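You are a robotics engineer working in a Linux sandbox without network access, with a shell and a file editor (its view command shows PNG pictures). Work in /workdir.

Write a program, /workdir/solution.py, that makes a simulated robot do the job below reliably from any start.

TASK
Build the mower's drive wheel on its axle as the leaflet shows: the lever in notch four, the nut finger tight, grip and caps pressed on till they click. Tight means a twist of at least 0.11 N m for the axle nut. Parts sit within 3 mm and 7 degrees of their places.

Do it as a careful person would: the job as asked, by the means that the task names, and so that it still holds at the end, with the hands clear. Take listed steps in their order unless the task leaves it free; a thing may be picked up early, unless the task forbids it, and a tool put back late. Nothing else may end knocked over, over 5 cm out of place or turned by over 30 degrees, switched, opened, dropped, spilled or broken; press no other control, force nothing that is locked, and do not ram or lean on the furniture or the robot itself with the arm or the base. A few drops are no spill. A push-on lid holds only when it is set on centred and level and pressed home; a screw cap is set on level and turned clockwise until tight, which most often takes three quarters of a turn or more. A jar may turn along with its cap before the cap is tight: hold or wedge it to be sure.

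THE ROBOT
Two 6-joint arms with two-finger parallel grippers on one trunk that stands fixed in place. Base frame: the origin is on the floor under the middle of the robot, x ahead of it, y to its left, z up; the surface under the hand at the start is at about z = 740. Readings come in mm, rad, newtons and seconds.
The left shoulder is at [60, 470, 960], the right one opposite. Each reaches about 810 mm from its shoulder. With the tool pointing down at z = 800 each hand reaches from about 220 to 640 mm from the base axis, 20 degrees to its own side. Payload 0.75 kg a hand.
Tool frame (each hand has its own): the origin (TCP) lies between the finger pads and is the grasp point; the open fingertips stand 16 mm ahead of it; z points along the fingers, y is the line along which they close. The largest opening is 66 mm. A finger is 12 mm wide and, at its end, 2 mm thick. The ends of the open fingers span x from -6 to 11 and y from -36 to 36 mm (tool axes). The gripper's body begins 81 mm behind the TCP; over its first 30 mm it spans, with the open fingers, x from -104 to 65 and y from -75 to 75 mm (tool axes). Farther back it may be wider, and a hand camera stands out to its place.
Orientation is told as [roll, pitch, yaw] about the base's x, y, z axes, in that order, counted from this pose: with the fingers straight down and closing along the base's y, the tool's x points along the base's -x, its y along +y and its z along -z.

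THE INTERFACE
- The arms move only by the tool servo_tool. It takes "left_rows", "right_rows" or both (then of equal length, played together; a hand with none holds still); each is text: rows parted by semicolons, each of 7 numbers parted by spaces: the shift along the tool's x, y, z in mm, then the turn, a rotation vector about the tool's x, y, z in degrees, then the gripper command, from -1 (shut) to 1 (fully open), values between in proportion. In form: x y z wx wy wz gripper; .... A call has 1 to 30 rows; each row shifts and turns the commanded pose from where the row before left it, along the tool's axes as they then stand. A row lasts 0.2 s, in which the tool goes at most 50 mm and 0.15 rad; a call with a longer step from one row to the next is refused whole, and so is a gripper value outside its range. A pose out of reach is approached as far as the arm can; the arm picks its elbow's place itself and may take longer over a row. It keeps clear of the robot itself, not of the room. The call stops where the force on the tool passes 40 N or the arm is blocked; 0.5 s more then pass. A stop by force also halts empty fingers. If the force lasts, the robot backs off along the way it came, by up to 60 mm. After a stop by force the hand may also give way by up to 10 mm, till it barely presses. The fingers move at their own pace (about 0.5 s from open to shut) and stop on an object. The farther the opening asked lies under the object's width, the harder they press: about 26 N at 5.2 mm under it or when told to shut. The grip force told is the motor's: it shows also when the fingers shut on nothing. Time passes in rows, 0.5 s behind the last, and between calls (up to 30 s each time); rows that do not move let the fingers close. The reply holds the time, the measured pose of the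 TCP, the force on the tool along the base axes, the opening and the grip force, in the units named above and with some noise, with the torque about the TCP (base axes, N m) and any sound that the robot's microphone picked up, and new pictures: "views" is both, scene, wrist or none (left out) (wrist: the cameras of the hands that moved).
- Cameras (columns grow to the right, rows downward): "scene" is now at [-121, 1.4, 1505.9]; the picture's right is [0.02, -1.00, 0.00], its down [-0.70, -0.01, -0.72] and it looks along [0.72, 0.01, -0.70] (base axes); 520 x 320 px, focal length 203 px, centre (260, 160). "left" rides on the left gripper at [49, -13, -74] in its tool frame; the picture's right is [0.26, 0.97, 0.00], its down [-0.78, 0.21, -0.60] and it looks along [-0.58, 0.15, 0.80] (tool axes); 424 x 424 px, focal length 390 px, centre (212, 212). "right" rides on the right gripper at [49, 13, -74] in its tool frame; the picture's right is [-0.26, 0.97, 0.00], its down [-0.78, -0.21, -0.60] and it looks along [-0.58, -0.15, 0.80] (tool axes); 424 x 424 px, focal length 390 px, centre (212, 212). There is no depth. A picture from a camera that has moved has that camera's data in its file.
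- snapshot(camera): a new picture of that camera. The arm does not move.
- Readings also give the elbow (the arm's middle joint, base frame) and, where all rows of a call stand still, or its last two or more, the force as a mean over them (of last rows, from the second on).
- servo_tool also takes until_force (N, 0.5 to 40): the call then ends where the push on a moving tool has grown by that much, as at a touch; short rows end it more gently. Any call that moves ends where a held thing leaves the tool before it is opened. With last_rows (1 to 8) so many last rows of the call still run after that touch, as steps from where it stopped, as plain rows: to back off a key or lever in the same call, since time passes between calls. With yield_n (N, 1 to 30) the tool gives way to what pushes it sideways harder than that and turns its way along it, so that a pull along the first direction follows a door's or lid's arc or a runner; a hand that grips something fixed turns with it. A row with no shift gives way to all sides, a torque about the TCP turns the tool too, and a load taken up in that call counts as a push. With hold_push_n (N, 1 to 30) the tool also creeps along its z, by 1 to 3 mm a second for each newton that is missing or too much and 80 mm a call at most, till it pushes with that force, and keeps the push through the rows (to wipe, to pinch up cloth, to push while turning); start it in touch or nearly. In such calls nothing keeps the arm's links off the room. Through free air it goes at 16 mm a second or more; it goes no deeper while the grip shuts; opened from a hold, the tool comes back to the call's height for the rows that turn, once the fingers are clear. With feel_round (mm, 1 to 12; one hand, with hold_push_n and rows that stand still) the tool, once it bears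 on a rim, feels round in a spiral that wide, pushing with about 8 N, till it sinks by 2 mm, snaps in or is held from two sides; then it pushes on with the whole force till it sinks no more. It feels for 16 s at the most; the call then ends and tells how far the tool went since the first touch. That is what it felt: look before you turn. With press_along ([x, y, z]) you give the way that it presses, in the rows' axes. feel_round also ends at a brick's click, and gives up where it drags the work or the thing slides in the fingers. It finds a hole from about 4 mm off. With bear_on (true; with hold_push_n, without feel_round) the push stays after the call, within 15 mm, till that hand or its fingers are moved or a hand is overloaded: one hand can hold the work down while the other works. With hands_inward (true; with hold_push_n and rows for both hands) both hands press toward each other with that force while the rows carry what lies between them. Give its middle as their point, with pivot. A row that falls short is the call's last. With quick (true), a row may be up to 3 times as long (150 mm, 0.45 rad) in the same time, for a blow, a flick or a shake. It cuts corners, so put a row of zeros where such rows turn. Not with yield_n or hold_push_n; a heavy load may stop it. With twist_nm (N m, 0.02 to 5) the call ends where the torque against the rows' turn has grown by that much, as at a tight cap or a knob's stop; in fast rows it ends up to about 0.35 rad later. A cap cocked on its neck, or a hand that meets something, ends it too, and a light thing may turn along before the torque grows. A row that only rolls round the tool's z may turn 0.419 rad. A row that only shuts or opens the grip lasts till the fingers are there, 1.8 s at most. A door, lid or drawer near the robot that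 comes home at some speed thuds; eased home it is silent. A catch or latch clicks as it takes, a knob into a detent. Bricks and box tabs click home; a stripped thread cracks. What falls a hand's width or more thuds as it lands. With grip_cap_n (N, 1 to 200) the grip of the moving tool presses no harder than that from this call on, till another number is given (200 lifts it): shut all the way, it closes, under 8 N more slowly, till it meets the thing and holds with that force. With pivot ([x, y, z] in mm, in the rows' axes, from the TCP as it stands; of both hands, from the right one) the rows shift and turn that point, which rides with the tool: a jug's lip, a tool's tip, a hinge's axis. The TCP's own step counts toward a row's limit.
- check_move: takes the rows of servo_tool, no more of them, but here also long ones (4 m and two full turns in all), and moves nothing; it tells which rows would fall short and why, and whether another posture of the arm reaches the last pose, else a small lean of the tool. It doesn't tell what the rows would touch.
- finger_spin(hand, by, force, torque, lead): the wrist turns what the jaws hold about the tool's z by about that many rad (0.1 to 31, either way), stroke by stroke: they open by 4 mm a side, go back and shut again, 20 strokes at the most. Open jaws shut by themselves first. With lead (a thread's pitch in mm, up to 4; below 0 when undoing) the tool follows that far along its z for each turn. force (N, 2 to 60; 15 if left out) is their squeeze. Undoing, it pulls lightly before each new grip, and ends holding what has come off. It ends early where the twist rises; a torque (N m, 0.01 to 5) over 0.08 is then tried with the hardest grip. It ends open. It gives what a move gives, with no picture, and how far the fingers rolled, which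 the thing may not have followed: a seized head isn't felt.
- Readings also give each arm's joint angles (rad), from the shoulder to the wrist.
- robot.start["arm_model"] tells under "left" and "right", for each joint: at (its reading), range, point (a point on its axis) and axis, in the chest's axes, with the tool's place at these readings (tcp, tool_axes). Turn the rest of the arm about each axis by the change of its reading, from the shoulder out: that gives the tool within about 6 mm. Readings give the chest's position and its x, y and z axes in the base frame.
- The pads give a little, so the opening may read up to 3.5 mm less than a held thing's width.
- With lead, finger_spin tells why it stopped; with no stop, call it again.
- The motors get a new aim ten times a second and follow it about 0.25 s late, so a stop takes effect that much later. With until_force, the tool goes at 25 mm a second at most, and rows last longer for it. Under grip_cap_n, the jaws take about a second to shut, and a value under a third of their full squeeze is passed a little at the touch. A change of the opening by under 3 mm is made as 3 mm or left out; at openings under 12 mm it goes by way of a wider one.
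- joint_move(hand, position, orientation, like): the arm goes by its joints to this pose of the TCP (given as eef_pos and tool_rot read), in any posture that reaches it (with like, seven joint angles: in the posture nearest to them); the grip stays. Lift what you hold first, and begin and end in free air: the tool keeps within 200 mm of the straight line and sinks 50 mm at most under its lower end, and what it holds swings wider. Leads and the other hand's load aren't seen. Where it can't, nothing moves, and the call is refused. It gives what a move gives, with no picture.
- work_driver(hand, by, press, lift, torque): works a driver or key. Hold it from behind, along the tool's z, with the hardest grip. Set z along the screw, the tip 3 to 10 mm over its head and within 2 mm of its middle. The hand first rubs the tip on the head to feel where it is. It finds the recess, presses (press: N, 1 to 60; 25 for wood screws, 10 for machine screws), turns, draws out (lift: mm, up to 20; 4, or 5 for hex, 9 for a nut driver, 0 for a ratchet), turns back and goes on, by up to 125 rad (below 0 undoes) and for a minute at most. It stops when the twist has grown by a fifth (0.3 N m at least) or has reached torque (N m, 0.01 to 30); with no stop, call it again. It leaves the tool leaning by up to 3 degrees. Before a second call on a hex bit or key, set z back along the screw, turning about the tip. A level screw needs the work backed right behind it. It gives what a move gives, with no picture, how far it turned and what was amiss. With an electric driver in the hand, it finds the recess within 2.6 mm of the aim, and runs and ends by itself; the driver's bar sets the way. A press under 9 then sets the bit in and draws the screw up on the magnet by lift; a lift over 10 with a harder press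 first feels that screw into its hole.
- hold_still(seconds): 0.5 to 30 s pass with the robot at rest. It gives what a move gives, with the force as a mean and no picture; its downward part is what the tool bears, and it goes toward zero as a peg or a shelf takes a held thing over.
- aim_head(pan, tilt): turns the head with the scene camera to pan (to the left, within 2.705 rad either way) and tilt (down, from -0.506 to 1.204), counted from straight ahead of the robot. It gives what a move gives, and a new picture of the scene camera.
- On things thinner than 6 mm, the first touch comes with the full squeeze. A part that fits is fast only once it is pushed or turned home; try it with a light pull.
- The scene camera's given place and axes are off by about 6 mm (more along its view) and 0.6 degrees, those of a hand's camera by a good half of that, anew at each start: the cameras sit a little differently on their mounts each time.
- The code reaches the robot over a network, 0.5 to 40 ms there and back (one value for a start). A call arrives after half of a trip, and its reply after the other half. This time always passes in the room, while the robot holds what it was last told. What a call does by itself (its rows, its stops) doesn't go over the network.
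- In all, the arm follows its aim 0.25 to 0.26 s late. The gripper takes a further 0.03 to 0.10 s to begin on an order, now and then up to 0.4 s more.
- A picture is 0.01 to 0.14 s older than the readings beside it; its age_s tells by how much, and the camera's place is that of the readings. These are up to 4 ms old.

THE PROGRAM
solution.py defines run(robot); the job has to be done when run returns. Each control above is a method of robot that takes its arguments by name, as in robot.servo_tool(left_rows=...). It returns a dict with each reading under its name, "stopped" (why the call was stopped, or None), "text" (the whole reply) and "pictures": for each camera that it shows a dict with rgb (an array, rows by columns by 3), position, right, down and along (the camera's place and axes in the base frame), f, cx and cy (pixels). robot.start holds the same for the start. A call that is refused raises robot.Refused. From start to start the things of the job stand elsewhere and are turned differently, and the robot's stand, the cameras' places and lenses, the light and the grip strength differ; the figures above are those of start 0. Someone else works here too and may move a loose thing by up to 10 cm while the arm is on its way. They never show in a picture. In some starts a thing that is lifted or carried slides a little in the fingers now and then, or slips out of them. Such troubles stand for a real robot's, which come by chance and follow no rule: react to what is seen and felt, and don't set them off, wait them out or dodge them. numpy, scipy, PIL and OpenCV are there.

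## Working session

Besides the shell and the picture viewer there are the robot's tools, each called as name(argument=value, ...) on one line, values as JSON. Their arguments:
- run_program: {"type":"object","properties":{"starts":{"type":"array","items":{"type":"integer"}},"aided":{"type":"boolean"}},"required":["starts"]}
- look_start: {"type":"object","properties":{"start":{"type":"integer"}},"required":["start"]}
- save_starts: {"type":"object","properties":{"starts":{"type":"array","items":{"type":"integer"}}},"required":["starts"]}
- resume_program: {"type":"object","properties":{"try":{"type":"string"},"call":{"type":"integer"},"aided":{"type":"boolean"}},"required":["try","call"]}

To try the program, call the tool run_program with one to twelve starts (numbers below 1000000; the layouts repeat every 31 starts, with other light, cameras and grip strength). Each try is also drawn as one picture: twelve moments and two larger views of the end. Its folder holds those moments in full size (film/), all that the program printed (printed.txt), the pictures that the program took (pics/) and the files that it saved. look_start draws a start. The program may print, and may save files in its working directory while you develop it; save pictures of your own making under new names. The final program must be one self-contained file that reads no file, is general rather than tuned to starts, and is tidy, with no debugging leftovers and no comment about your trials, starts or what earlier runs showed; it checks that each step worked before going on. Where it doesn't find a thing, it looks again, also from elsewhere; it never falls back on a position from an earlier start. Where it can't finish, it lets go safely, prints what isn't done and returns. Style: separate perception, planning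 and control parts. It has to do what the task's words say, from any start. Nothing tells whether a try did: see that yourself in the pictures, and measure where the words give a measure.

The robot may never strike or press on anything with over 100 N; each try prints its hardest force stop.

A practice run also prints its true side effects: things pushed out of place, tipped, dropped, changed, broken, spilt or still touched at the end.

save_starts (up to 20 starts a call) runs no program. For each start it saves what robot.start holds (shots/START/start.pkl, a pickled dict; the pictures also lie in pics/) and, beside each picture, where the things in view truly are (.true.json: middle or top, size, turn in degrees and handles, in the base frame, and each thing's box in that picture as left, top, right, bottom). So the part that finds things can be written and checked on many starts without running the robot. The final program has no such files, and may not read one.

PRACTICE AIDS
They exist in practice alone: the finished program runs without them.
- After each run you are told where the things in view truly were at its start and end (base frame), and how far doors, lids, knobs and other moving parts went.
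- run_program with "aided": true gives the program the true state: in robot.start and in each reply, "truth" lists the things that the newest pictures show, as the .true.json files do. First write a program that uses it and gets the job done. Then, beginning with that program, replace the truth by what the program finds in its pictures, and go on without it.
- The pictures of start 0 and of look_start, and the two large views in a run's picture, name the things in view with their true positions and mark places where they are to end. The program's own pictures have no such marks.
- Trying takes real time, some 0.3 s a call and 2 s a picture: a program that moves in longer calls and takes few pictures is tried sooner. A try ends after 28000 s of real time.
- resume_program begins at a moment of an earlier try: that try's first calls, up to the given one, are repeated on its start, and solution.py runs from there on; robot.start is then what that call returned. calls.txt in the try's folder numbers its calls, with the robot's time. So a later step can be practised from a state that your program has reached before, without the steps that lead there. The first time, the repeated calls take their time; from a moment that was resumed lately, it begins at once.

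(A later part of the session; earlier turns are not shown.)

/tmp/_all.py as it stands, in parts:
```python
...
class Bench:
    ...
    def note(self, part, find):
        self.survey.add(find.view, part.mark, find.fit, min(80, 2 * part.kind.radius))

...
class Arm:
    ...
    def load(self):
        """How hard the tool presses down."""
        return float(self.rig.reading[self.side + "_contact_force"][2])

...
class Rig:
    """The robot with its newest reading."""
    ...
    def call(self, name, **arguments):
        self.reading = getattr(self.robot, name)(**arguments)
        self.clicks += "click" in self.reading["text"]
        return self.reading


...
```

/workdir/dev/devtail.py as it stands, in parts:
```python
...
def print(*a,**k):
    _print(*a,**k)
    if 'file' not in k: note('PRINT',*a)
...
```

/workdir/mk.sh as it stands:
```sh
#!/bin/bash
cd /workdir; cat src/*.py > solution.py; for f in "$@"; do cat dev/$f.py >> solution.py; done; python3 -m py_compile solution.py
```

```bash
cd /workdir && cat src/70_job.py dev/devtail.py; cat nt dev/lg.py dev/sh.py dev/lib.py; ls runs
```

```text
# ====================================================================== control: handling the parts

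POKES = np.vstack([(0, 0), (0, 0), arc(0.9, 0, 270, 4), arc(1.8, 45, 345, 6)])


class Hand:
    """An arm while it handles one part."""

    def __init__(self, scout, side, kind):
        self.scout, self.bench, self.rig, self.kind = scout, scout.bench, scout.rig, kind
        self.arm = scout.use(side)
        self.held = None

    @property
    def part_pose(self):
        return self.arm.tool @ self.held

    def widest(self, tool):
        """The widest opening that there is room for at a pose."""
        for opening in (OPENING, 56, 46):
            if opening > self.kind.width + 12 and clearance(tool[None], *hand_points(opening), self.bench.obstacles())[0] > 5:
                return opening
        return min(OPENING, self.kind.width + 12)

    def pick(self, part, move):
        arm, kind = self.arm, self.kind
        hover = shifted(part.pose @ move.frame @ move.grasp, 40 * UP)
        arm.opening = self.widest(hover)
        self.scout.travel(arm, arm.linkage.joints(hover), picture=True)
        if not self.bench.confirm(part, arm.view(), 22):
            self.bench.remove(part)
            raise Lost(f"the {kind.name} is not where it was", part.middle)
        goal = part.pose @ move.frame @ move.grasp
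        tip = np.array([3.15, 0, 16.3])
        lowest = carry(goal, hand_points(kind.width)[0])[:, 2].min()
        goal = shifted(goal, max(0, TABLE + 0.1 - lowest) * UP)
        arm.set_opening(kind.width + 2 * FINGER_GAP)
        over = max(8, min(25, kind.height - kind.low + 5))
        self.must(arm.slide(shifted(goal, over * UP), 8))
        if over > 14:
            self.must(arm.slide(shifted(goal, 7 * UP), 4))
        arm.line_up(tip, carry(goal, tip), 1.0)
        for _ in range(3):
            self.must(arm.dip(tip, carry(goal, tip)[2]))
            note("    pick", offset(arm.tool, goal)[:3], arm.load)  #D
            if abs(carry(arm.tool, tip)[2] - carry(goal, tip)[2]) < 1.2 or arm.load > 6:
                break
        arm.set_opening(0)
        self.held = inverse(arm.tool) @ part.pose @ move.frame
        note("  shut", kind.name, arm.width, "off", offset(self.held, inverse(move.grasp)) * (1, 1, 1, 57, 57, 57))  #D
        self.held[1, 3] -= carry(self.held, (kind.at, 0, kind.low))[1]
        self.bench.remove(part, taken=self.grips())
        self.check_grip()
        self.must(arm.slide(shifted(arm.tool, 7 * UP), 3, free=False))
        self.must(arm.slide(shifted(arm.tool, 30 * UP), 8, picture=True))
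        self.look()

    def must(self, done):
        if not done:
            if self.held is not None:
                self.check_grip()
            raise Trouble(f"the {self.arm.side} arm was stopped: {self.rig.reading['stopped']}")

    def grips(self):
        return -5 < self.arm.width - self.kind.width < 3.5

    def check_grip(self):
        if not self.grips():
            where, self.held = self.part_pose[:3, 3], None
            raise Lost(f"the {self.kind.name} is not in the fingers, which stand at {self.arm.width:.0f} mm", where)

    def look(self):
        """Sees how the part sits in the fingers now."""
        self.check_grip()
        view = self.arm.view()
        fit = fit_held(view, self.kind, view.tool @ self.held)
        note("  held", round(fit.support, 2), fit.count, self.arm.width, offset(inverse(view.tool) @ fit.pose, self.held) * (1, 1, 1, 57, 57, 57))  #D
        show(view, [(self.kind.shape, fit.pose), (FIXTURE, self.bench.fixture.pose)])  #D
        if fit.support > 0.35:
            self.held = inverse(view.tool) @ fit.pose
        return view

    def bring(self, target, lift):
        """Carries the part to `lift` above the target; returns the target as it is turned to suit the arm."""
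        for _ in range(3):
            turned = best_turn(self.arm.linkage, self.kind, target, self.held, self.bench.obstacles(), lift)
            if turned is None:
                raise Askew(f"the {self.kind.name} sits askew in the fingers")
            before = self.held
            try:
                self.scout.travel(self.arm, self.arm.linkage.joints(shifted(turned, lift * UP) @ inverse(self.held)),
                                  held_points(self.kind, self.held), picture=True)
            finally:
                self.check_grip()
            view = self.look()
            change = offset(self.held, before)
            if norm(change[:3]) < 4 and angle_between(self.held[:3, 2], before[:3, 2]) < 0.07:
                break
        if not self.kind.keyed:
            spin = rotvec(turned[:3, :3].T @ self.part_pose[:3, :3])[2]
            turned = turned @ pose(R=turn_z(spin))
        return turned, view

    def set_down(self, move):
        """Puts the part on the table, to be taken anew."""
        arm = self.arm
        target, _ = self.bring(move.target, 25)
        goal = target @ inverse(self.held)
        self.must(arm.slide(shifted(goal, 5 * UP), 6))
        self.must(arm.slide(shifted(goal, -1.5 * UP), 2.5, free=False))
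        place = self.part_pose
        self.let_go(40)
        T = place @ inverse(move.rest.frame) if move.rest.frame[2, 2] > 0.5 else pose(
            carry(place, (0, 0, self.kind.height / 2)), turn_z(math.atan2(place[1, 2], place[0, 2])))
        part = Part(move.rest, T)
        self.bench.parts.append(part)
        if not self.bench.confirm(part, arm.view(), 22):
            self.bench.remove(part)
            raise Lost(f"the {self.kind.name} is not where it was put", part.middle)

    def let_go(self, rise):
        arm = self.arm
        arm.relax()
        arm.set_opening(self.kind.width + 8)
        self.held = None
        self.must(arm.slide(shifted(arm.tool, rise * UP), 8))
        arm.opening = self.widest(arm.tool)
        arm.play([], 2, picture=True)

    def height(self, seat):
        return self.part_pose[2, 3] - seat[2, 3]

    def pass_ledge(self, seat, ledge):
        """Takes the part past a ledge that lies this far above its seat."""
        arm, bore = self.arm, self.held[:3, 3]
        turn = (lambda: wrap(heading(seat) - heading(self.part_pose))) if self.kind.keyed else None
        for poke in POKES:
            if not ledge + 1.5 < self.height(seat) < ledge + 6:
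                self.must(arm.slide(shifted(seat, (ledge + 4) * UP) @ inverse(self.held), 4, free=False))
            target = seat[:3, 3] + (*poke, ledge)
            arm.line_up(bore, target, 0.5, turn)
            aimed = arm.aims_at(bore, target[2]) - seat[:3, 3]  #D
            for depth in (4, 6):
                self.must(arm.dip(bore, target[2] - depth, free=False))
                note("  poke", round(ledge), aimed[:2], offset(self.part_pose, shifted(seat, ledge * UP)) * (1, 1, 1, 57, 57, 57), arm.load)  #D
                if self.height(seat) < ledge - 1.5:
                    return
            self.must(arm.dip(bore, target[2] + 3.5, free=False))
        raise Askew(f"the {self.kind.name} does not go onto its shaft")

    def thread(self, step):
        """Takes the part down its shaft; returns its seat."""
        arm, bench = self.arm, self.bench
        seat, view = self.bring(bench.fixture.pose @ bench.seat(step), step.depth + 18)
        fixture = bench.sight_fixture(view, [(self.kind.shape, view.tool @ self.held)])
        seat = pose(carry(fixture, bench.seat(step)[:3, 3]), seat[:3, :3])
        self.must(arm.slide(shifted(seat, (step.depth + 9) * UP) @ inverse(self.held), 4))
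        for ledge in step.ledges:
            if self.height(seat) > ledge - step.seat[2, 3] - 1.5:
                self.pass_ledge(seat, ledge - step.seat[2, 3])
        self.must(arm.slide(shifted(seat, (step.short - 2) * UP) @ inverse(self.held), 4, free=False, picture=True))
        note("  down", offset(self.part_pose, seat) * (1, 1, 1, 57, 57, 57), arm.load)  #D
        self.look()
        note("  down", offset(self.part_pose, seat) * (1, 1, 1, 57, 57, 57), arm.load)  #D
        return seat

    def press_home(self, step, seat):
        arm, clicks = self.arm, self.rig.clicks
        for force in (6, 12, 18) if step.clicks else (5,):
            if self.rig.clicks > clicks or not step.clicks and self.part_pose[2, 3] < seat[2, 3] + step.short + 0.8:
                break
            arm.push(carry(self.held, (self.kind.at, 0, 0)), -force * UP)
            note("  push", force, offset(self.part_pose, seat) * (1, 1, 1, 57, 57, 57), self.rig.reading[arm.side + "_contact_force"], self.rig.clicks)  #D

    def fit_on(self, step):
        seat = self.thread(step)
        if step.kind is not NUT:
            self.press_home(step, seat)
        height = self.part_pose[2, 3] - seat[2, 3]
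        self.let_go(step.depth - height + 15)
        view = self.arm.view()
        bench = self.bench
        fit = fit_built(view, self.kind, seat, step.depth + 2, bench.bodies())
        note("  built", self.kind.name, round(fit.support, 2), fit.count, offset(fit.pose, seat) * (1, 1, 1, 57, 57, 57))  #D
        show(view, [(self.kind.shape, fit.pose), (FIXTURE, self.bench.fixture.pose)])  #D
        truth(self.rig, self.kind.name, "axle")  #D
        bench.built[step] = inverse(bench.fixture.pose) @ (fit.pose if fit.support > DOUBTFUL else seat)


class Lost(Trouble):
    """A part has to be looked for, beginning at `near`."""

    def __init__(self, message, near):
        super().__init__(message)
        self.near = np.array([near[0], near[1], TABLE])


class Askew(Trouble):
    """A held part has to be put down and taken anew."""


# ====================================================================== the job

def build(scout, step):
    bench, linkages = scout.bench, [arm.linkage for arm in scout.rig.arms.values()]
    for _ in range(8):
        parts = [part for part in bench.parts if part.kind is step.kind]
        plans = [(part, next_move(linkages, bench, part, step)) for part in parts]
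        plans = [(part, move) for part, move in plans if move]
        if not plans:
            raise Trouble(f"no way to take the {step.kind.name}")
        part, move = min(plans, key=lambda plan: plan[1].cost)
        note(step.kind.name, move.side, "cost", round(move.cost, 1), "lean", np.degrees(math.asin(move.grasp[2, 0])).round(), "via", None if move.rest is None else move.target[:3, 3])  #D
        hand = Hand(scout, move.side, step.kind)
        try:
            hand.pick(part, move)
            if move.rest is None:
                return hand.fit_on(step)
            hand.set_down(move)
        except Lost as lost:
            print(lost)
            hand.arm.set_opening(step.kind.width + 8)
            scout.hunt(near=lost.near)
    raise Trouble(f"the {step.kind.name} is not on")


def run(robot):
    scout = resumed(robot)
    if not scout:
        scout = Scout(Rig(robot))
        scout.find_fixture()
        scout.hunt(scout.calibrate("left") + scout.calibrate("right"))
    for step in STEPS[:LAST]:
        if step not in scout.bench.built:
            checkpoint(scout, step.kind.name)
            build(scout, step)
    checkpoint(scout)
    scout.use(None)


import pickle as _pk, traceback as _tb, os as _os
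np.set_printoptions(precision=1,suppress=True,linewidth=200)
LOG=[];LAST=99;_N=[0,0];_OUT=open('notes.txt','w')
def note(*a): print('%4d'%_N[0],*a,file=_OUT,flush=True)
def show(view,things):
    im=cv2.resize((255*(view.rgb[...,::-1]/255.)**.75).astype('u1'),None,fx=1.5,fy=1.5,interpolation=cv2.INTER_CUBIC)
    for (sh,T),col in zip(things,[(255,255,0),(255,0,255),(0,255,0)]):
        for u,v in view.project(carry(T,visible_edges(view,sh,T,[t for t in things if t[0] is not sh],pitch=5)[0]))*1.5: im[int(v-.5):int(v+1.5),int(u-.5):int(u+1.5)]=col
    im=im[::-1,::-1].copy();cv2.putText(im,str(_N[0]),(5,25),0,.9,(0,255,255),2);_os.makedirs('show',exist_ok=True);_N[1]+=1;cv2.imwrite('show/%04d_%03d.jpg'%tuple(_N),im)
class Spy:
    def __init__(s,robot): s._r=robot;s.start=robot.start;s.Refused=robot.Refused;LOG.append(('start',{},robot.start))
    def __getattr__(s,name):
        f=getattr(s._r,name)
        def g(**kw):
            r=f(**kw);_N[0]+=1;LOG.append((name,kw,{k:v for k,v in r.items() if k!='pictures'}))
            if r['stopped']: note('STOP',r['stopped'])
            for l in r['text'].split('\n'):
                if 'sound' in l or 'click' in l or 'heard' in l: note('SOUND',l)
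            return r
        return g
def savelog(): _pk.dump(LOG,open('log.pkl','wb'))
_run=run
_print=print
def print(*a,**k):
    _print(*a,**k)
    if 'file' not in k: note('PRINT',*a)
def run(robot):
    try: _run(Spy(robot))
    except Exception: print(_tb.format_exc()[-900:])
    savelog()

RESUME=None
def _named():
    d={k:v for k,v in globals().items() if isinstance(v,Kind)}
    for k,v in list(d.items()): d['up'+k]=upright(v);d['side'+k]=on_side(v)
    d.update({'step%d'%i:s for i,s in enumerate(STEPS)});d.update({'laid%d'%i:s for i,s in enumerate(LAID_OUT)})
    d.update({'cls'+k:v for k,v in globals().items() if isinstance(v,type) and v.__module__==Kind.__module__})
    return d
import types as _ty
def _rebuild(name): 
    c=globals()[name];return c.__new__(c)
def _enc(o,memo,ids):
    if id(o) in ids: return ('@',ids[id(o)])
    if isinstance(o,Spy): return ('@','robot')
    if id(o) in memo: return ('#',id(o))
    if type(o).__module__==Kind.__module__ and hasattr(o,'__dict__'):
        memo[id(o)]=None;memo[id(o)]=(type(o).__name__,{k:_enc(v,memo,ids) for k,v in o.__dict__.items() if k not in('edge_maps','openness')});return ('#',id(o))
    if isinstance(o,dict): return ('d',[(_enc(k,memo,ids),_enc(v,memo,ids)) for k,v in o.items()])
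    if isinstance(o,(list,tuple,set)): return (type(o).__name__,[_enc(v,memo,ids) for v in o])
    return ('v',o)
def checkpoint(scout,tag=''):
    memo={};root=_enc(scout,memo,{id(v):k for k,v in _named().items()})
    _pk.dump((root,memo),open('state_%d.pkl'%_N[0],'wb'));note('CHECKPOINT',tag)
def restore(path,robot):
    root,memo=_pk.load(open(path,'rb'));names=_named();names['robot']=robot
    objs={i:_rebuild(c) for i,(c,_) in memo.items()}
    def dec(e):
        t,v=e
        if t=='@': return names[v]
        if t=='#': return objs[v]
        if t=='d': return {dec(a):dec(b) for a,b in v}
        if t=='v': return v
        return {'list':list,'tuple':tuple,'set':set}[t](dec(x) for x in v)
    for i,(c,d) in memo.items(): objs[i].__dict__.update({k:dec(v) for k,v in d.items()})
    return dec(root)
def resumed(robot):
    if not RESUME: return None
    _N[0]=RESUME[1];s=restore('/workdir/runs/%s/state_%d.pkl'%RESUME,robot)
    for side in HANDS: note('resume',side,np.array(robot.start[side+'_eef_pos'])-s.rig.reading[side+'_eef_pos'])
    s.rig.reading=robot.start;return s
def truth(rig,*names):
    for t in rig.reading.get('truth',[]):
        if any(n in str(t.get('name')) for n in names): note('   TRUTH',{k:v for k,v in t.items() if k!='size'})
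#!/bin/bash
grep -v "line up\|  hunt\|fixture [lr]\|  found" /workdir/runs/$1/notes.txt | cut -c1-200
import pickle,sys,numpy as np
np.set_printoptions(precision=1,suppress=True,linewidth=220)
L=pickle.load(open('/workdir/runs/%s/log.pkl'%sys.argv[1],'rb'));a,b=int(sys.argv[2]),int(sys.argv[3]);off=int(sys.argv[4]) if len(sys.argv)>4 else 0
for i in range(a,b+1):
    if i-off>=len(L): break
    n,kw,r=L[i-off];s='left' if ('left_rows' in kw or kw.get('hand')=='left') else 'right';rows=kw.get(s+'_rows','').split(';')
    print(i,s[0],len(rows),'g',rows[-1].split()[-1] if rows[-1] else n,'t',r['clock'],np.array(r[s+'_eef_pos']),'F',np.array(r[s+'_contact_force']),'T',r[s+'_wrist_torque'],'w',r[s+'_gripper_width'],r[s+'_grasp_force'],r[s+'_joint angles'])
import cv2,numpy as np,glob,sys
a,b=int(sys.argv[2]),int(sys.argv[3]);c=int(sys.argv[4]) if len(sys.argv)>4 else 4;s=int(sys.argv[5]) if len(sys.argv)>5 else 400
fs=[f for f in sorted(glob.glob('/workdir/runs/%s/show/*.jpg'%sys.argv[1])) if a<=int(f.split('/')[-1][:4])<=b]
ims=[cv2.resize(cv2.imread(f),(s,s),interpolation=cv2.INTER_AREA) for f in fs]
ims+=[ims[0]*0]*(-len(ims)%c)
cv2.imwrite('/workdir/v/b.png',np.vstack([np.hstack(ims[i:i+c]) for i in range(0,len(ims),c)]))
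import glob,pickle,json,sys,os,time
def load(upto=99):
    src=''.join(open(f).read() for f in sorted(glob.glob('/workdir/src/*.py')) if int(os.path.basename(f)[:2])<=upto)
    open('/tmp/_all.py','w').write(src)
    exec(compile(src,'/tmp/_all.py','exec'),sys._getframe(1).f_globals)
import numpy as np,cv2
np.set_printoptions(precision=2,suppress=True,linewidth=200)
def pic(path):
    c=json.load(open(path[:-4]+'.json'));c['rgb']=cv2.imread(path)[...,::-1].copy();return c
def draw(view,sets,k=2,box=None,gam=0.75):
    im=(255*(view.rgb[...,::-1]/255.)**gam).astype('u1')
    x0,y0,x1,y1=[int(v) for v in (box if box is not None else (0,0,im.shape[1],im.shape[0]))]
    pad=400;im=cv2.copyMakeBorder(im,pad,pad,pad,pad,cv2.BORDER_CONSTANT)
    im=cv2.resize(im[y0+pad:y1+pad,x0+pad:x1+pad],None,fx=k,fy=k,interpolation=cv2.INTER_CUBIC)
    cols=[(255,255,0),(255,0,255),(0,255,0),(0,128,255)]
    for i,P in enumerate(sets):
        if len(P)==0: continue
        for u,v in (view.project(P)-[x0,y0])*k:
            if 0<=u<im.shape[1]-1 and 0<=v<im.shape[0]-1:
                im[int(v-.5):int(v-.5)+2,int(u-.5):int(u-.5)+2]=cols[i%4]
    return im
def tile(ims,cols,out='/workdir/v/b.png',scale=1):
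    h=max(i.shape[0] for i in ims);w=max(i.shape[1] for i in ims)
    W=np.zeros((h*((len(ims)+cols-1)//cols),w*cols,3),'u1')
    for i,m in enumerate(ims): W[h*(i//cols):h*(i//cols)+m.shape[0],w*(i%cols):w*(i%cols)+m.shape[1]]=m
    if scale!=1: W=cv2.resize(W,None,fx=scale,fy=scale,interpolation=cv2.INTER_AREA)
    cv2.imwrite(out,W)

def scatter(sets,title='',w=500,h=420):
    im=np.full((h,w,3),255,'u1');P=np.vstack(sets);lo,hi=P.min(0),P.max(0);lo,hi=lo-(hi-lo)*.05,hi+(hi-lo)*.05
    f=lambda p:(int((p[0]-lo[0])/(hi[0]-lo[0])*w),int(h-(p[1]-lo[1])/(hi[1]-lo[1])*h))
    for k in (0,1):
        st=10**np.floor(np.log10((hi[k]-lo[k])/3));st*=5 if (hi[k]-lo[k])/st>20 else 2 if (hi[k]-lo[k])/st>10 else 1
        for v in np.arange(np.ceil(lo[k]/st),hi[k]/st)*st:
            a,b=lo.copy(),hi.copy();a[k]=b[k]=v;cv2.line(im,f(a),f(b),(120,)*3 if abs(v)<1e-9 else (220,)*3,1);x,y=f(a);cv2.putText(im,'%g'%round(v,6),(x+2,y-3),0,.4,(0,0,0),1)
    for S,c in zip(sets,[(200,0,0),(0,0,220),(0,150,0),(0,150,200),(150,0,150)]*3):
        for p in S: cv2.circle(im,f(p),2,c,-1)
    cv2.putText(im,title,(40,18),0,.6,(0,0,0),1);return im
002_start1
003_start0
004_start0
006_start3
006_start6
007_start17
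007_start3
008_start17
008_start3
009_start17
009_start3
010_start2
010_start7
011_start0
011_start3
012_start0
012_start3
013_start3
014_start0
014_start3
014_start5
014_start7
015_start3
```

```bash
cd /workdir && ls start0/pics runs/004_start0 runs/004_start0/pics | head -120; ls v shots | head -60; ./nt 014_start3 | head -120
```

```text
runs/004_start0:
calls.txt
film
film.png
log.pkl
pics
printed.txt
solution.py

runs/004_start0/pics:
000_left.json
000_left.png
000_right.json
000_right.png
000_scene.json
000_scene.png
002_right.json
002_right.png
002_scene.json
002_scene.png
003_right.json
003_right.png
004_right.json
004_right.png
005_right.json
005_right.png
007_right.json
007_right.png
008_right.json
008_right.png
009_right.json
009_right.png
011_right.json
011_right.png
012_right.json
012_right.png
014_right.json
014_right.png
015_right.json
015_right.png
016_right.json
016_right.png
018_right.json
018_right.png
019_right.json
019_right.png
020_right.json
020_right.png
021_right.json
021_right.png
023_right.json
023_right.png
024_right.json
024_right.png
026_right.json
026_right.png
027_right.json
027_right.png
028_right.json
028_right.png
029_right.json
029_right.png
031_right.json
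031_right.png
033_left.json
033_left.png
035_left.json
035_left.png
036_left.json
036_left.png
037_left.json
037_left.png
039_left.json
039_left.png
040_left.json
040_left.png
041_left.json
041_left.png
042_scene.json
042_scene.png

start0/pics:
000_left.json
000_left.png
000_right.json
000_right.png
000_scene.json
000_scene.png
shots:
0
1
10
11
12
13
14
15
16
17
18
19
2
20
3
4
5
6
7
8
9

v:
a.png
b.png
  29 CHECKPOINT height lever
  29 height lever right cost 0.3 lean -0.0 via None
  30   confirm 0.83 -0.17 [ 0.   0.3 -0.3]
  30 PRINT the height lever is not where it was
  32 height lever right cost 0.3 lean -0.0 via None
  33   confirm 0.84 0.84 [-0.6 -0.1 -0.3]
  38     pick [ 1.3 -0.4 -0.6] 2.4
  39   shut height lever 26.9 off [-1.  -1.  -1.1 -0.3  0.  -0.1]
  41   held 0.77 280 26.9 [ 0.1  0.3 -0.   0.1 -0.4 -0.8]
  43   held 0.72 280 26.9 [ 0.2 -0.  -0.2  0.1  0.1 -0. ]
  43   fixture 0.83 340 [-0.2 -0.1 -0.1 -0.1 -0.1  0.1]
  53   poke 77 [-0.4  0.1] [-1.5 -0.9 -6.6 -1.9 -0.3 -0.2] -1.4
  62 TRIAL height lever 7 h0 4.1 [-2.3  0.6] r 2.4 [-0.6  0.  -3.6] 1.3
  66 TRIAL height lever 1 h0 -3.7 [1.2 1.1] r 1.7 [ 0.2  0.7 -4.6] 0.4
  74 TRIAL height lever 5 h0 -1.3 [-0.1  0.6] r 0.6 [-1.1  0.1 -4.9] 1.9
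  84 TRIAL height lever 7 h0 -1.6 [-0.4  0.1] r 0.4 [-0.6 -1.5 -2.7] 1.8
  94 TRIAL height lever 7 h0 -1.5 [-0.5 -0.6] r 0.8 [-1.  -1.1 -1.9] 1.3
  98 TRIAL height lever 1 h0 -1.5 [ 0.1 -1. ] r 1.0 [-0.6 -1.2 -3.5] 1.5
 108 TRIAL height lever 7 h0 -2.6 [-0.3 -0.4] r 0.5 [-0.9 -1.1 -3.7] 1.6
 118 TRIAL height lever 7 h0 -0.6 [-0.2 -0.7] r 0.7 [-0.3 -0.7 -4.5] 5.7
 121 TRIAL height lever 0 h0 -4.2 [0.8 0.2] r 0.8 [-0.2 -0.5 -4.1] -4.4
 125   poke 62 [-0.1 -0.2] [-0.6 -0.8 -4.5  0.   1.3 -0.2] 2.3
 128   poke 9 [-0.3 -0. ] [-0.  -0.1 -5.3 -0.5  0.1 -0.1] 0.4
 129   down [ 0.4  0.7 -0.1  0.4  0.2 -0.8] 10.2
 129   held 0.66 281 26.9 [ 0.4  0.1 -0.5 -0.5 -0.5 -0.7]
 129   down [ 0.2  0.4  0.4  1.   0.6 -0.1] 10.2
 134   built height lever 0.85 94 [-0.   0.3  1.4 -0.  -0.1 -0.3]
 134    TRUTH {'name': 'height lever', 'centre': [432.0, -227.0, 771.0], 'yaw': -106.0, 'tilt': 0, 'foot_top_z': [758.0, 784.0]}
 134 CHECKPOINT bronze bushing
 134 bronze bushing right cost 0.5 lean 15.0 via None
 136   confirm 0.7 0.7 [ 0.4 -0.   0.8]
 141     pick [-1.  -0.2 -0.1] 0.6
 142   shut bronze bushing 18.7 off [ 0.3  1.5 -0.3 -1.2  0.2 -0.5]
 144   held 0.68 283 18.7 [ 0.1  0.2 -0.7  1.  -0.9  0.3]
 146   held 0.73 285 18.7 [ 0.2 -0.  -0.2  0.3  0.1  0.1]
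 146   fixture 0.79 460 [-0.4 -0.1 -0.1 -0.1 -0.1  0. ]
 154   poke 38 [0.4 0.1] [ 0.5 -1.2 -4.3 -0.4 -0.   0.1] 0.5
 156   poke 32 [-0.1 -0.4] [ 0.1 -0.2 -4.2 -0.   0.2  0.1] 0.5
 157   down [ 0.5 -0.1  4.2 -0.2 -0.3  0.4] 9.2
 157   held 0.61 285 18.7 [ 0.1 -0.  -0.1  0.2  0.1  0.1]
 157   down [ 0.5 -0.1  4.3 -0.3 -0.5  0.4] 9.2
 158   push 5 [-0.1 -0.2  2.8  0.1 -0.2  0.1] [1.6, -0.6, 8.8] 0
 162   built bronze bushing 0.84 164 [ 0.  -0.   3.  -0.   0.1 -0. ]
 162    TRUTH {'name': 'bronze bushing', 'centre': [450.0, -123.0, 770.0], 'yaw': 93.0, 'tilt': 0, 'foot_top_z': [762.0, 778.0]}
 162 CHECKPOINT dust shield
 162 dust shield right cost 0.2 lean 7.0 via None
 163   confirm 0.73 0.73 [-0.   0.5 -0. ]
 170     pick [ 0.3 -0.3 -2.2] 1.0
 171     pick [-0.8 -0.7 -1.9] -2.4
 172     pick [-0.1 -0.5 -1.3] -2.3
 173   shut dust shield 21.1 off [ 0.3  0.3 -0.6 -0.6 -0.5  0.1]
 175   held 0.59 469 21.1 [-0.   0.2 -0.1 -0.2 -0.3  0.1]
 176   held 0.6 469 21.1 [-0.2 -0.   0.1  0.1  0.2 -0. ]
 176   fixture 0.78 28 [-0.2 -0.2 -0.  -0.  -0.   0. ]
 181   poke 69 [ 0.3 -0.2] [-0.6 -0.6 -4.4 -0.6  0.2 -0.2] 0.8
 185 TRIAL dust shield 2 h0 1.9 [0.2 0.6] r 0.7 [-0.7 -0.2 -3.2] 1.0
 192 TRIAL dust shield 5 h0 6.2 [ 0.5 -0.9] r 1.0 [-0.2  0.4 -3.1] 0.9
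 199 TRIAL dust shield 5 h0 7.6 [-1.5  0.5] r 1.6 [-0.3  0.8 -0.7] 1.5
 208 TRIAL dust shield 7 h0 4.8 [0.9 0.2] r 0.9 [ 2.  -0.6 -0.1] 6.7
 213 TRIAL dust shield 2 h0 7.7 [-0.6 -0.5] r 0.8 [-0.1 -1.5  0. ] 4.6
 217 TRIAL dust shield 2 h0 3.1 [0.5 1.4] r 1.4 [1.9 1.2 0.1] 6.3
 225 TRIAL dust shield 5 h0 5.7 [-0.1 -0.2] r 0.2 [ 0.5  0.6 -1. ] 4.8
 228 TRIAL dust shield 1 h0 5.0 [-0.6 -0.8] r 1.0 [-1.  -0.5 -0.4] 3.6
 232 TRIAL dust shield 2 h0 4.9 [-1.4 -1.4] r 1.9 [-0.9 -1.6  0.1] 4.4
 235   poke 54 [0.4 0.1] [-0.5 -0.1 -1.5  0.3  0.2 -0. ] 1.7
 236   poke 54 [0.4 0.1] [-0.6 -0.1 -1.8  0.3  0.3 -0. ] 1.6
 243   poke 10 [-0.1  0.4] [-0.3 -0.2 -3.6 -0.3 -0.1  0.1] 0.8
 244   down [ 0.2  0.4  0.4  0.  -0.1  0.2] 5.5
 244   held 0.44 469 21.1 [ 0.  -0.1 -0.   0.1  0.1  1. ]
 244   down [ 0.2  0.3  0.4 -0.2 -0.1 -0.8] 5.5
 248   built dust shield 0.71 286 [ 0.1  0.4 -0.4 -0.2 -0.1  0.1]
 248    TRUTH {'name': 'dust shield', 'centre': [450.0, -165.0, 773.0], 'yaw': -89.0, 'tilt': 0, 'foot_top_z': [766.0, 781.0]}
 248 CHECKPOINT 
```

View /workdir/start0/pics/000_scene.png

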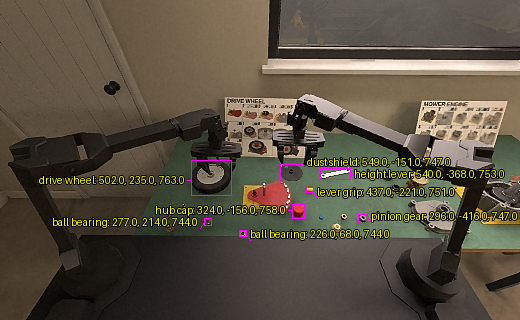

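```bash
cd /workdir && python3 - <<'E'
import cv2,glob,numpy as np
fs=sorted(glob.glob('runs/004_start0/pics/*_right.png')+glob.glob('runs/004_start0/pics/*_left.png'))
ims=[]
for f in fs:
    im=cv2.resize(cv2.imread(f)[::-1,::-1],(230,230),interpolation=cv2.INTER_AREA).copy();cv2.putText(im,f.split('/')[-1][:5],(3,15),0,.5,(0,255,255),1);ims.append(im)
c=7;ims+=[ims[0]*0]*(-len(ims)%c)
cv2.imwrite('v/b.png',np.vstack([np.hstack(ims[i:i+c]) for i in range(0,len(ims),c)]))
E
ls runs/003_start0/pics runs/002_start1/pics; cat shots/0/pics/000_scene.true.json | head -c 3000
```

```text
runs/002_start1/pics:
000_left.json
000_left.png
000_right.json
000_right.png
000_scene.json
000_scene.png

runs/003_start0/pics:
000_left.json
000_left.png
000_right.json
000_right.png
000_scene.json
000_scene.png
005_right.json
005_right.png
007_right.json
007_right.png
008_right.json
008_right.png
009_right.json
009_right.png
010_right.json
010_right.png
012_right.json
012_right.png
014_left.json
014_left.png
016_left.json
016_left.png
017_left.json
017_left.png
018_left.json
018_left.png
019_left.json
019_left.png
021_left.json
021_left.png
{"time_s": 0.0, "things": [{"name": "height lever", "centre": [540.0, -368.0, 753.0], "size": [157.0, 28.0, 26.0], "yaw": -75.0, "tilt": 0, "foot_top_z": [740.0, 766.0], "box": [320, 168, 350, 179]}, {"name": "dust shield", "centre": [549.0, -151.0, 747.0], "size": [114.0, 114.0, 15.0], "yaw": -151.0, "tilt": 0, "foot_top_z": [740.0, 755.0], "box": [280, 164, 303, 181]}, {"name": "pinion gear", "centre": [296.0, -416.0, 747.0], "size": [32.0, 31.0, 14.0], "yaw": 118.0, "tilt": 0, "foot_top_z": [740.0, 754.0], "box": [358, 214, 367, 223]}, {"name": "ball bearing", "centre": [277.0, 214.0, 744.0], "size": [28.0, 28.0, 9.0], "yaw": 83.0, "tilt": 0, "foot_top_z":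 [740.0, 749.0], "box": [204, 218, 211, 225]}, {"name": "ball bearing", "centre": [226.0, 68.0, 744.0], "size": [28.0, 28.0, 9.0], "yaw": 42.0, "tilt": 0, "foot_top_z": [740.0, 749.0], "box": [239, 230, 246, 236]}, {"name": "spacer sleeve", "centre": [342.0, 323.0, 750.0], "size": [17.0, 17.0, 20.0], "yaw": 62.0, "tilt": 0, "foot_top_z": [740.0, 760.0]}, {"name": "drive wheel", "centre": [502.0, 235.0, 763.0], "size": [187.0, 187.0, 46.0], "yaw": 79.0, "tilt": 0, "foot_top_z": [740.0, 786.0], "box": [191, 160, 231, 195]}, {"name": "lever grip", "centre": [437.0, -221.0, 751.0], "size": [22.0, 22.0, 28.0], "yaw": -98.0, "tilt": 90, "foot_top_z": [740.0, 762.0], "box": [306, 187, 313, 192]}, {"name": "pinion cap", "centre": [301.0, -250.0, 744.0], "size": [17.0, 17.0, 8.0], "yaw": 27.0, "tilt": 0, "foot_top_z": [740.0, 748.0]}, {"name": "hub cap", "centre": [324.0, -156.0, 758.0], "size": [46.0, 46.0, 37.0], "yaw": -170.0, "tilt": 0, "foot_top_z": [740.0, 777.0], "box": [292, 204, 304, 218]}]}
```

View /workdir/v/b.png

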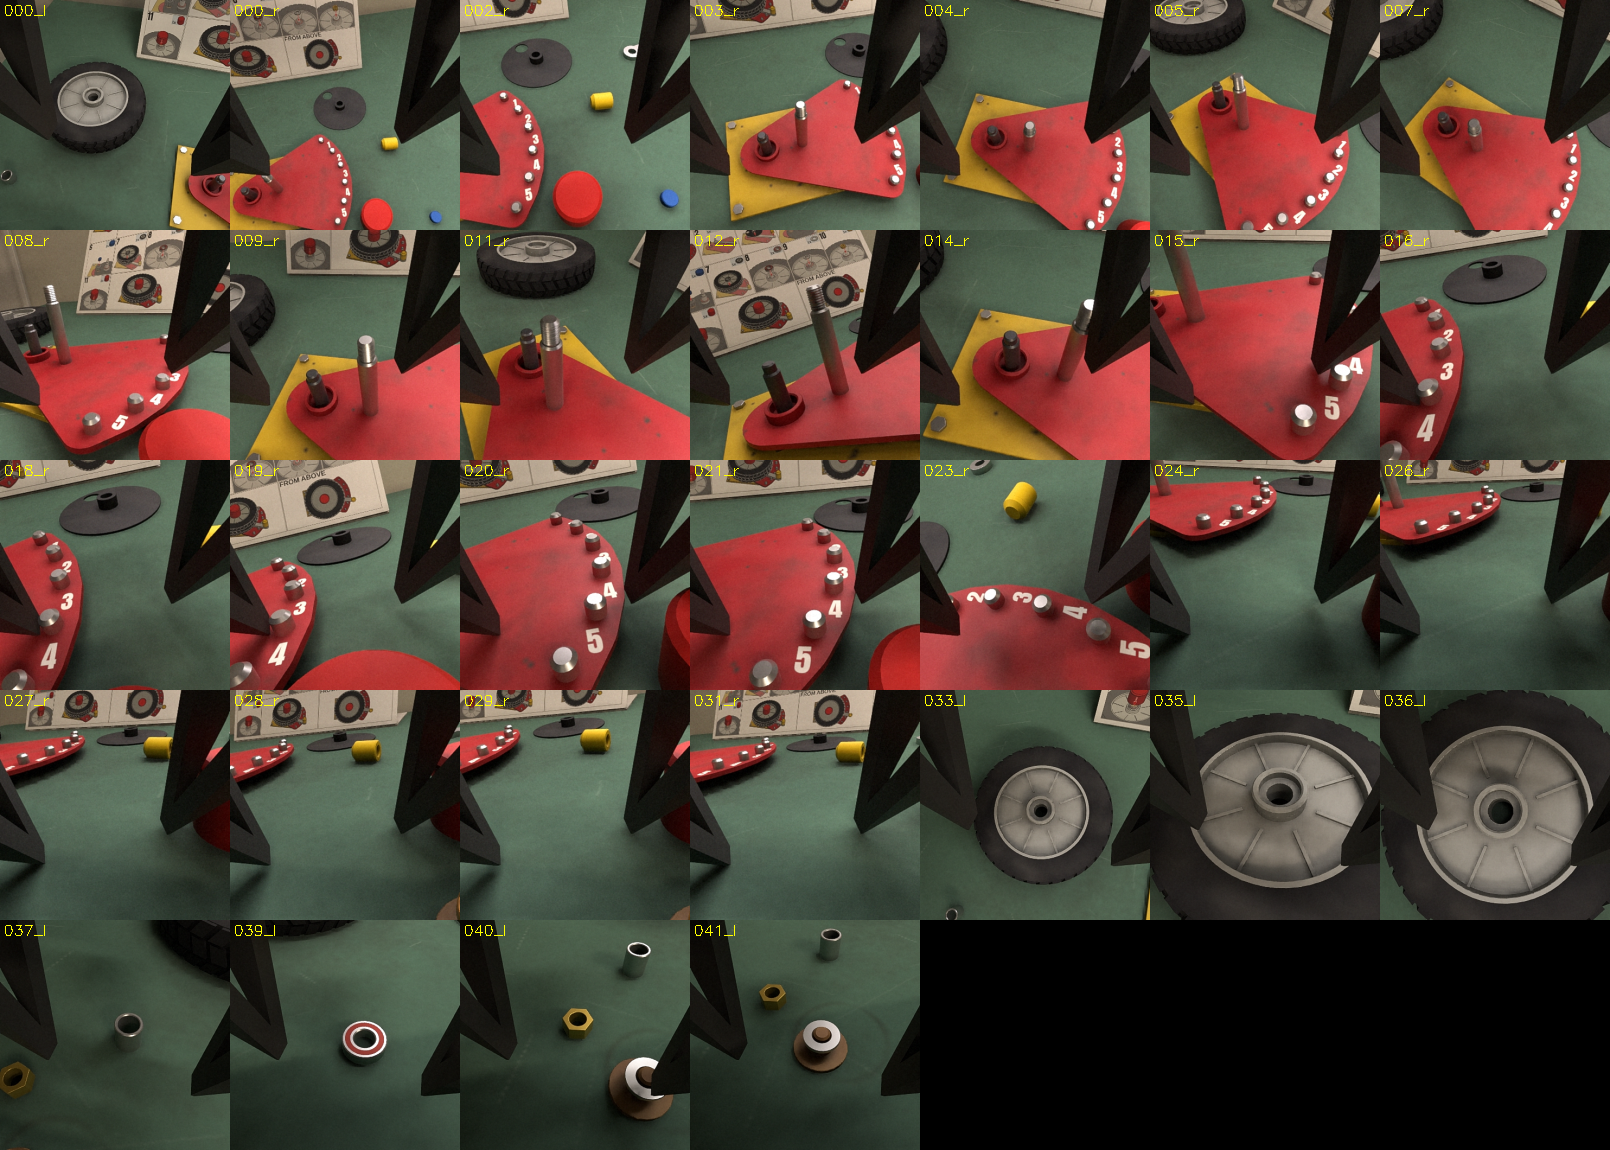

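```bash
cd /workdir && python3 - <<'E'
import cv2,glob,numpy as np
fs=sorted(glob.glob('runs/003_start0/pics/0*_right.png')+glob.glob('runs/003_start0/pics/0*_left.png'))[2:]
ims=[]
for f in fs:
    im=cv2.imread(f)[::-1,::-1].copy();cv2.putText(im,f.split('/')[-1][:5],(3,15),0,.5,(0,255,255),1);ims.append(im)
c=4;ims+=[ims[0]*0]*(-len(ims)%c)
cv2.imwrite('v/b.png',np.vstack([np.hstack(ims[i:i+c]) for i in range(0,len(ims),c)]))
E
```

```text
(no output)
```

View /workdir/v/b.png

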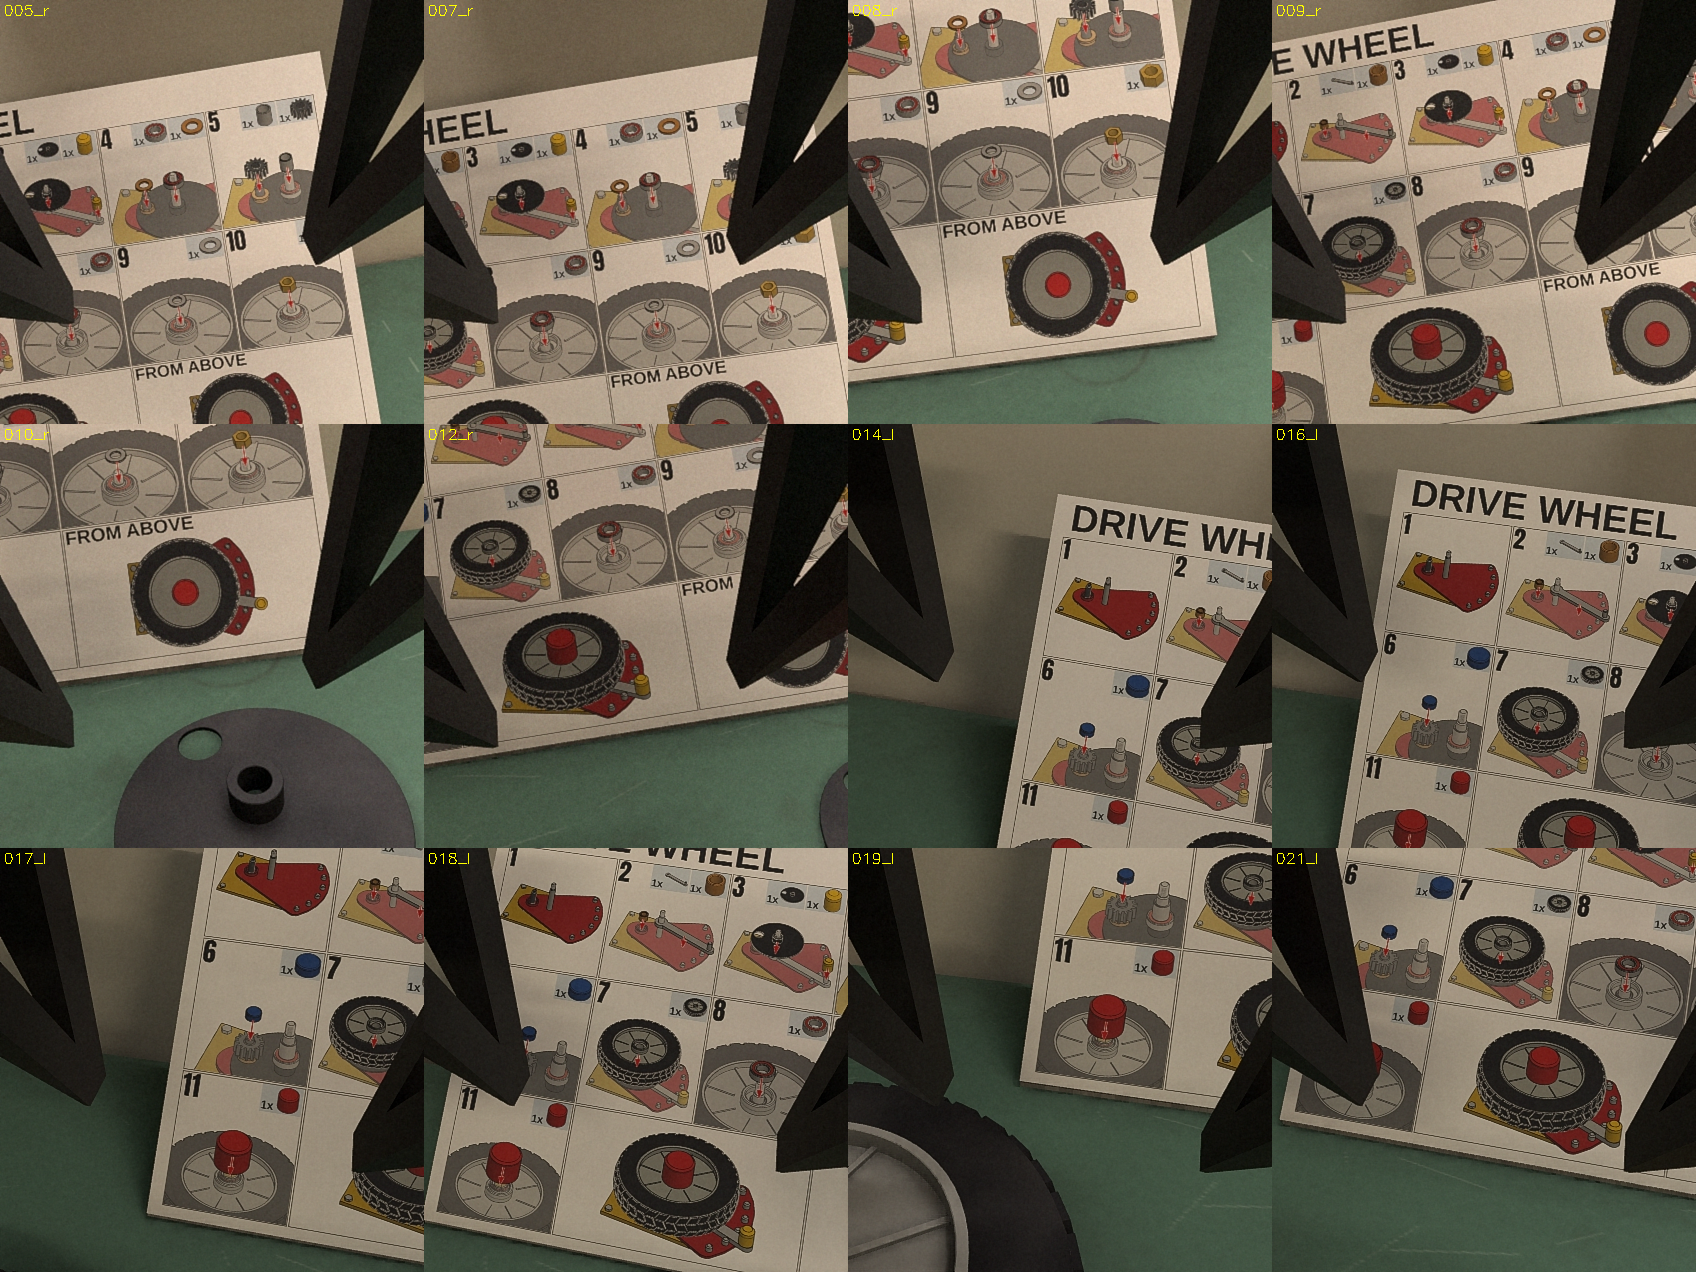

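```bash
cd /workdir && cat > dev/opt.py <<'E'
def _run(robot):
    rig=Rig(robot);arm=rig.arms['right']
    def T(tag,r,full=True):
        txt=[l for l in r['text'].split('\n') if not l.startswith(('left','right_','chest','head','clock'))]
        note(tag,r.get('clock'),np.array(r.get('right_eef_pos',[0])),np.array(r.get('right_tool_rot',[0]))*1000,'F',r.get('right_contact_force'),r.get('right_mean force'),txt if full else '')
    def still(n=3,g=-1): return ';'.join(['0 0 0 0 0 0 %s'%g]*n)
    T('chk',robot.check_move(right_rows='0 0 0 0 0 0 1;0 0 -900 0 0 0 1'))
    T('chk',robot.check_move(right_rows='0 0 10 0 0 0 1'))
    T('jm',rig.call('joint_move',hand='right',position=[300,-470,960],orientation=[0,0,0]))
    T('still',rig.call('servo_tool',right_rows=still()))
    T('dn',rig.call('servo_tool',right_rows='0 0 20 0 0 0 -1;0 0 20 0 0 0 -1;'+still()))
    T('up',rig.call('servo_tool',right_rows='0 0 -20 0 0 0 -1;0 0 -20 0 0 0 -1;'+still()))
    T('feelair',rig.call('servo_tool',right_rows=still(1),hold_push_n=4,feel_round=3))
    T('still',rig.call('servo_tool',right_rows=still()))
    T('dn',rig.call('servo_tool',right_rows='0 0 20 0 0 0 -1;0 0 20 0 0 0 -1;'+still()))
    T('up',rig.call('servo_tool',right_rows='0 0 -20 0 0 0 -1;0 0 -20 0 0 0 -1;'+still()))
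    T('pushair',rig.call('servo_tool',right_rows=still(2),hold_push_n=4))
    T('still',rig.call('servo_tool',right_rows=still()))
    for kw in (dict(hold_push_n=10),dict(hold_push_n=28),dict(hold_push_n=28,yield_n=2),dict(hold_push_n=28,bear_on=True),dict(hold_push_n=28,feel_round=1)):
        T('jm',rig.call('joint_move',hand='right',position=[520,-560,830],orientation=[0,0,0]),False)
        T('dn',rig.call('servo_tool',right_rows=';'.join(['0 0 11 0 0 0 -1']*5)+';'+still(2)),False)
        T('push %s'%kw,rig.call('servo_tool',right_rows=still(15),**kw))
        T('still',rig.call('servo_tool',right_rows=still()),False)
        T('up',rig.call('servo_tool',right_rows=';'.join(['0 0 -10 0 0 0 -1']*6)+';'+still(2)),False)
    T('spin',rig.call('finger_spin',hand='right',by=3.0,lead=1.5,torque=0.15))
    T('still',rig.call('servo_tool',right_rows=still()))
E
./mk.sh devtail opt; python3 - <<'E'
import json,glob
for s in (3,):
    seen={}
    for f in glob.glob('/workdir/shots/%d/pics/*.true.json'%s):
        for t in json.load(open(f))['things']: seen[(t['name'],tuple(t['centre']))]=1
    print(list(seen))
E
```

```text
[('bronze bushing', (458.0, -300.0, 748.0)), ('height lever', (402.0, -586.0, 753.0)), ('dust shield', (572.0, -351.0, 747.0)), ('pinion gear', (358.0, -471.0, 747.0)), ('ball bearing', (407.0, 55.0, 744.0)), ('drive wheel', (574.0, 174.0, 763.0)), ('steel washer', (300.0, 205.0, 755.0)), ('lever grip', (459.0, -446.0, 751.0)), ('axle nut', (391.0, 99.0, 745.0)), ('hub cap', (594.0, -205.0, 758.0)), ('leaflet', (806.0, -153.0, 873.0))]
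```

run_program(starts=[3], aided=true)

```text
start 3: the program ran to its end; ended at 89 s after 39 calls; force stops 2, the hardest at 44 N; side effects: none; picture: runs/016_start3/film.png
truly, at the start (base frame, mm): bronze bushing middle [458.0, -300.0, 748.0], turned -77.0 degrees; height lever middle [402.0, -586.0, 753.0], turned 28.0 degrees; dust shield middle [572.0, -351.0, 747.0], turned -67.0 degrees; pinion gear middle [358.0, -471.0, 747.0], turned -13.0 degrees; ball bearing middle [407.0, 55.0, 744.0], turned 113.0 degrees; drive wheel middle [574.0, 174.0, 763.0], turned -175.0 degrees; steel washer middle [300.0, 205.0, 755.0], turned -90.0 degrees; lever grip middle [459.0, -446.0, 751.0], turned 49.0 degrees; axle nut middle [391.0, 99.0, 745.0], turned 167.0 degrees; hub cap middle [594.0, -205.0, 758.0], turned 138.0 degrees; leaflet middle [806.0, -153.0, 873.0], turned -90.0 degrees
truly, at the end (base frame, mm): height lever middle [402.0, -586.0, 753.0], turned 28.0 degrees; dust shield middle [572.0, -351.0, 747.0], turned -67.0 degrees; pinion gear middle [358.0, -471.0, 747.0], turned -13.0 degrees; ball bearing middle [407.0, 55.0, 744.0], turned 113.0 degrees; drive wheel middle [574.0, 174.0, 763.0], turned -175.0 degrees; steel washer middle [300.0, 205.0, 755.0], turned -90.0 degrees; axle nut middle [391.0, 99.0, 745.0], turned 167.0 degrees; hub cap middle [594.0, -205.0, 758.0], turned 138.0 degrees; crank gear middle [500.0, -770.0, 751.0], turned -55.0 degrees; drive pulley middle [575.0, -765.0, 749.0], turned -90.0 degrees; camshaft middle [520.0, -860.0, 784.0], turned -140.0 degrees; sump cover middle [352.0, -864.0, 766.0], turned -90.0 degrees
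```

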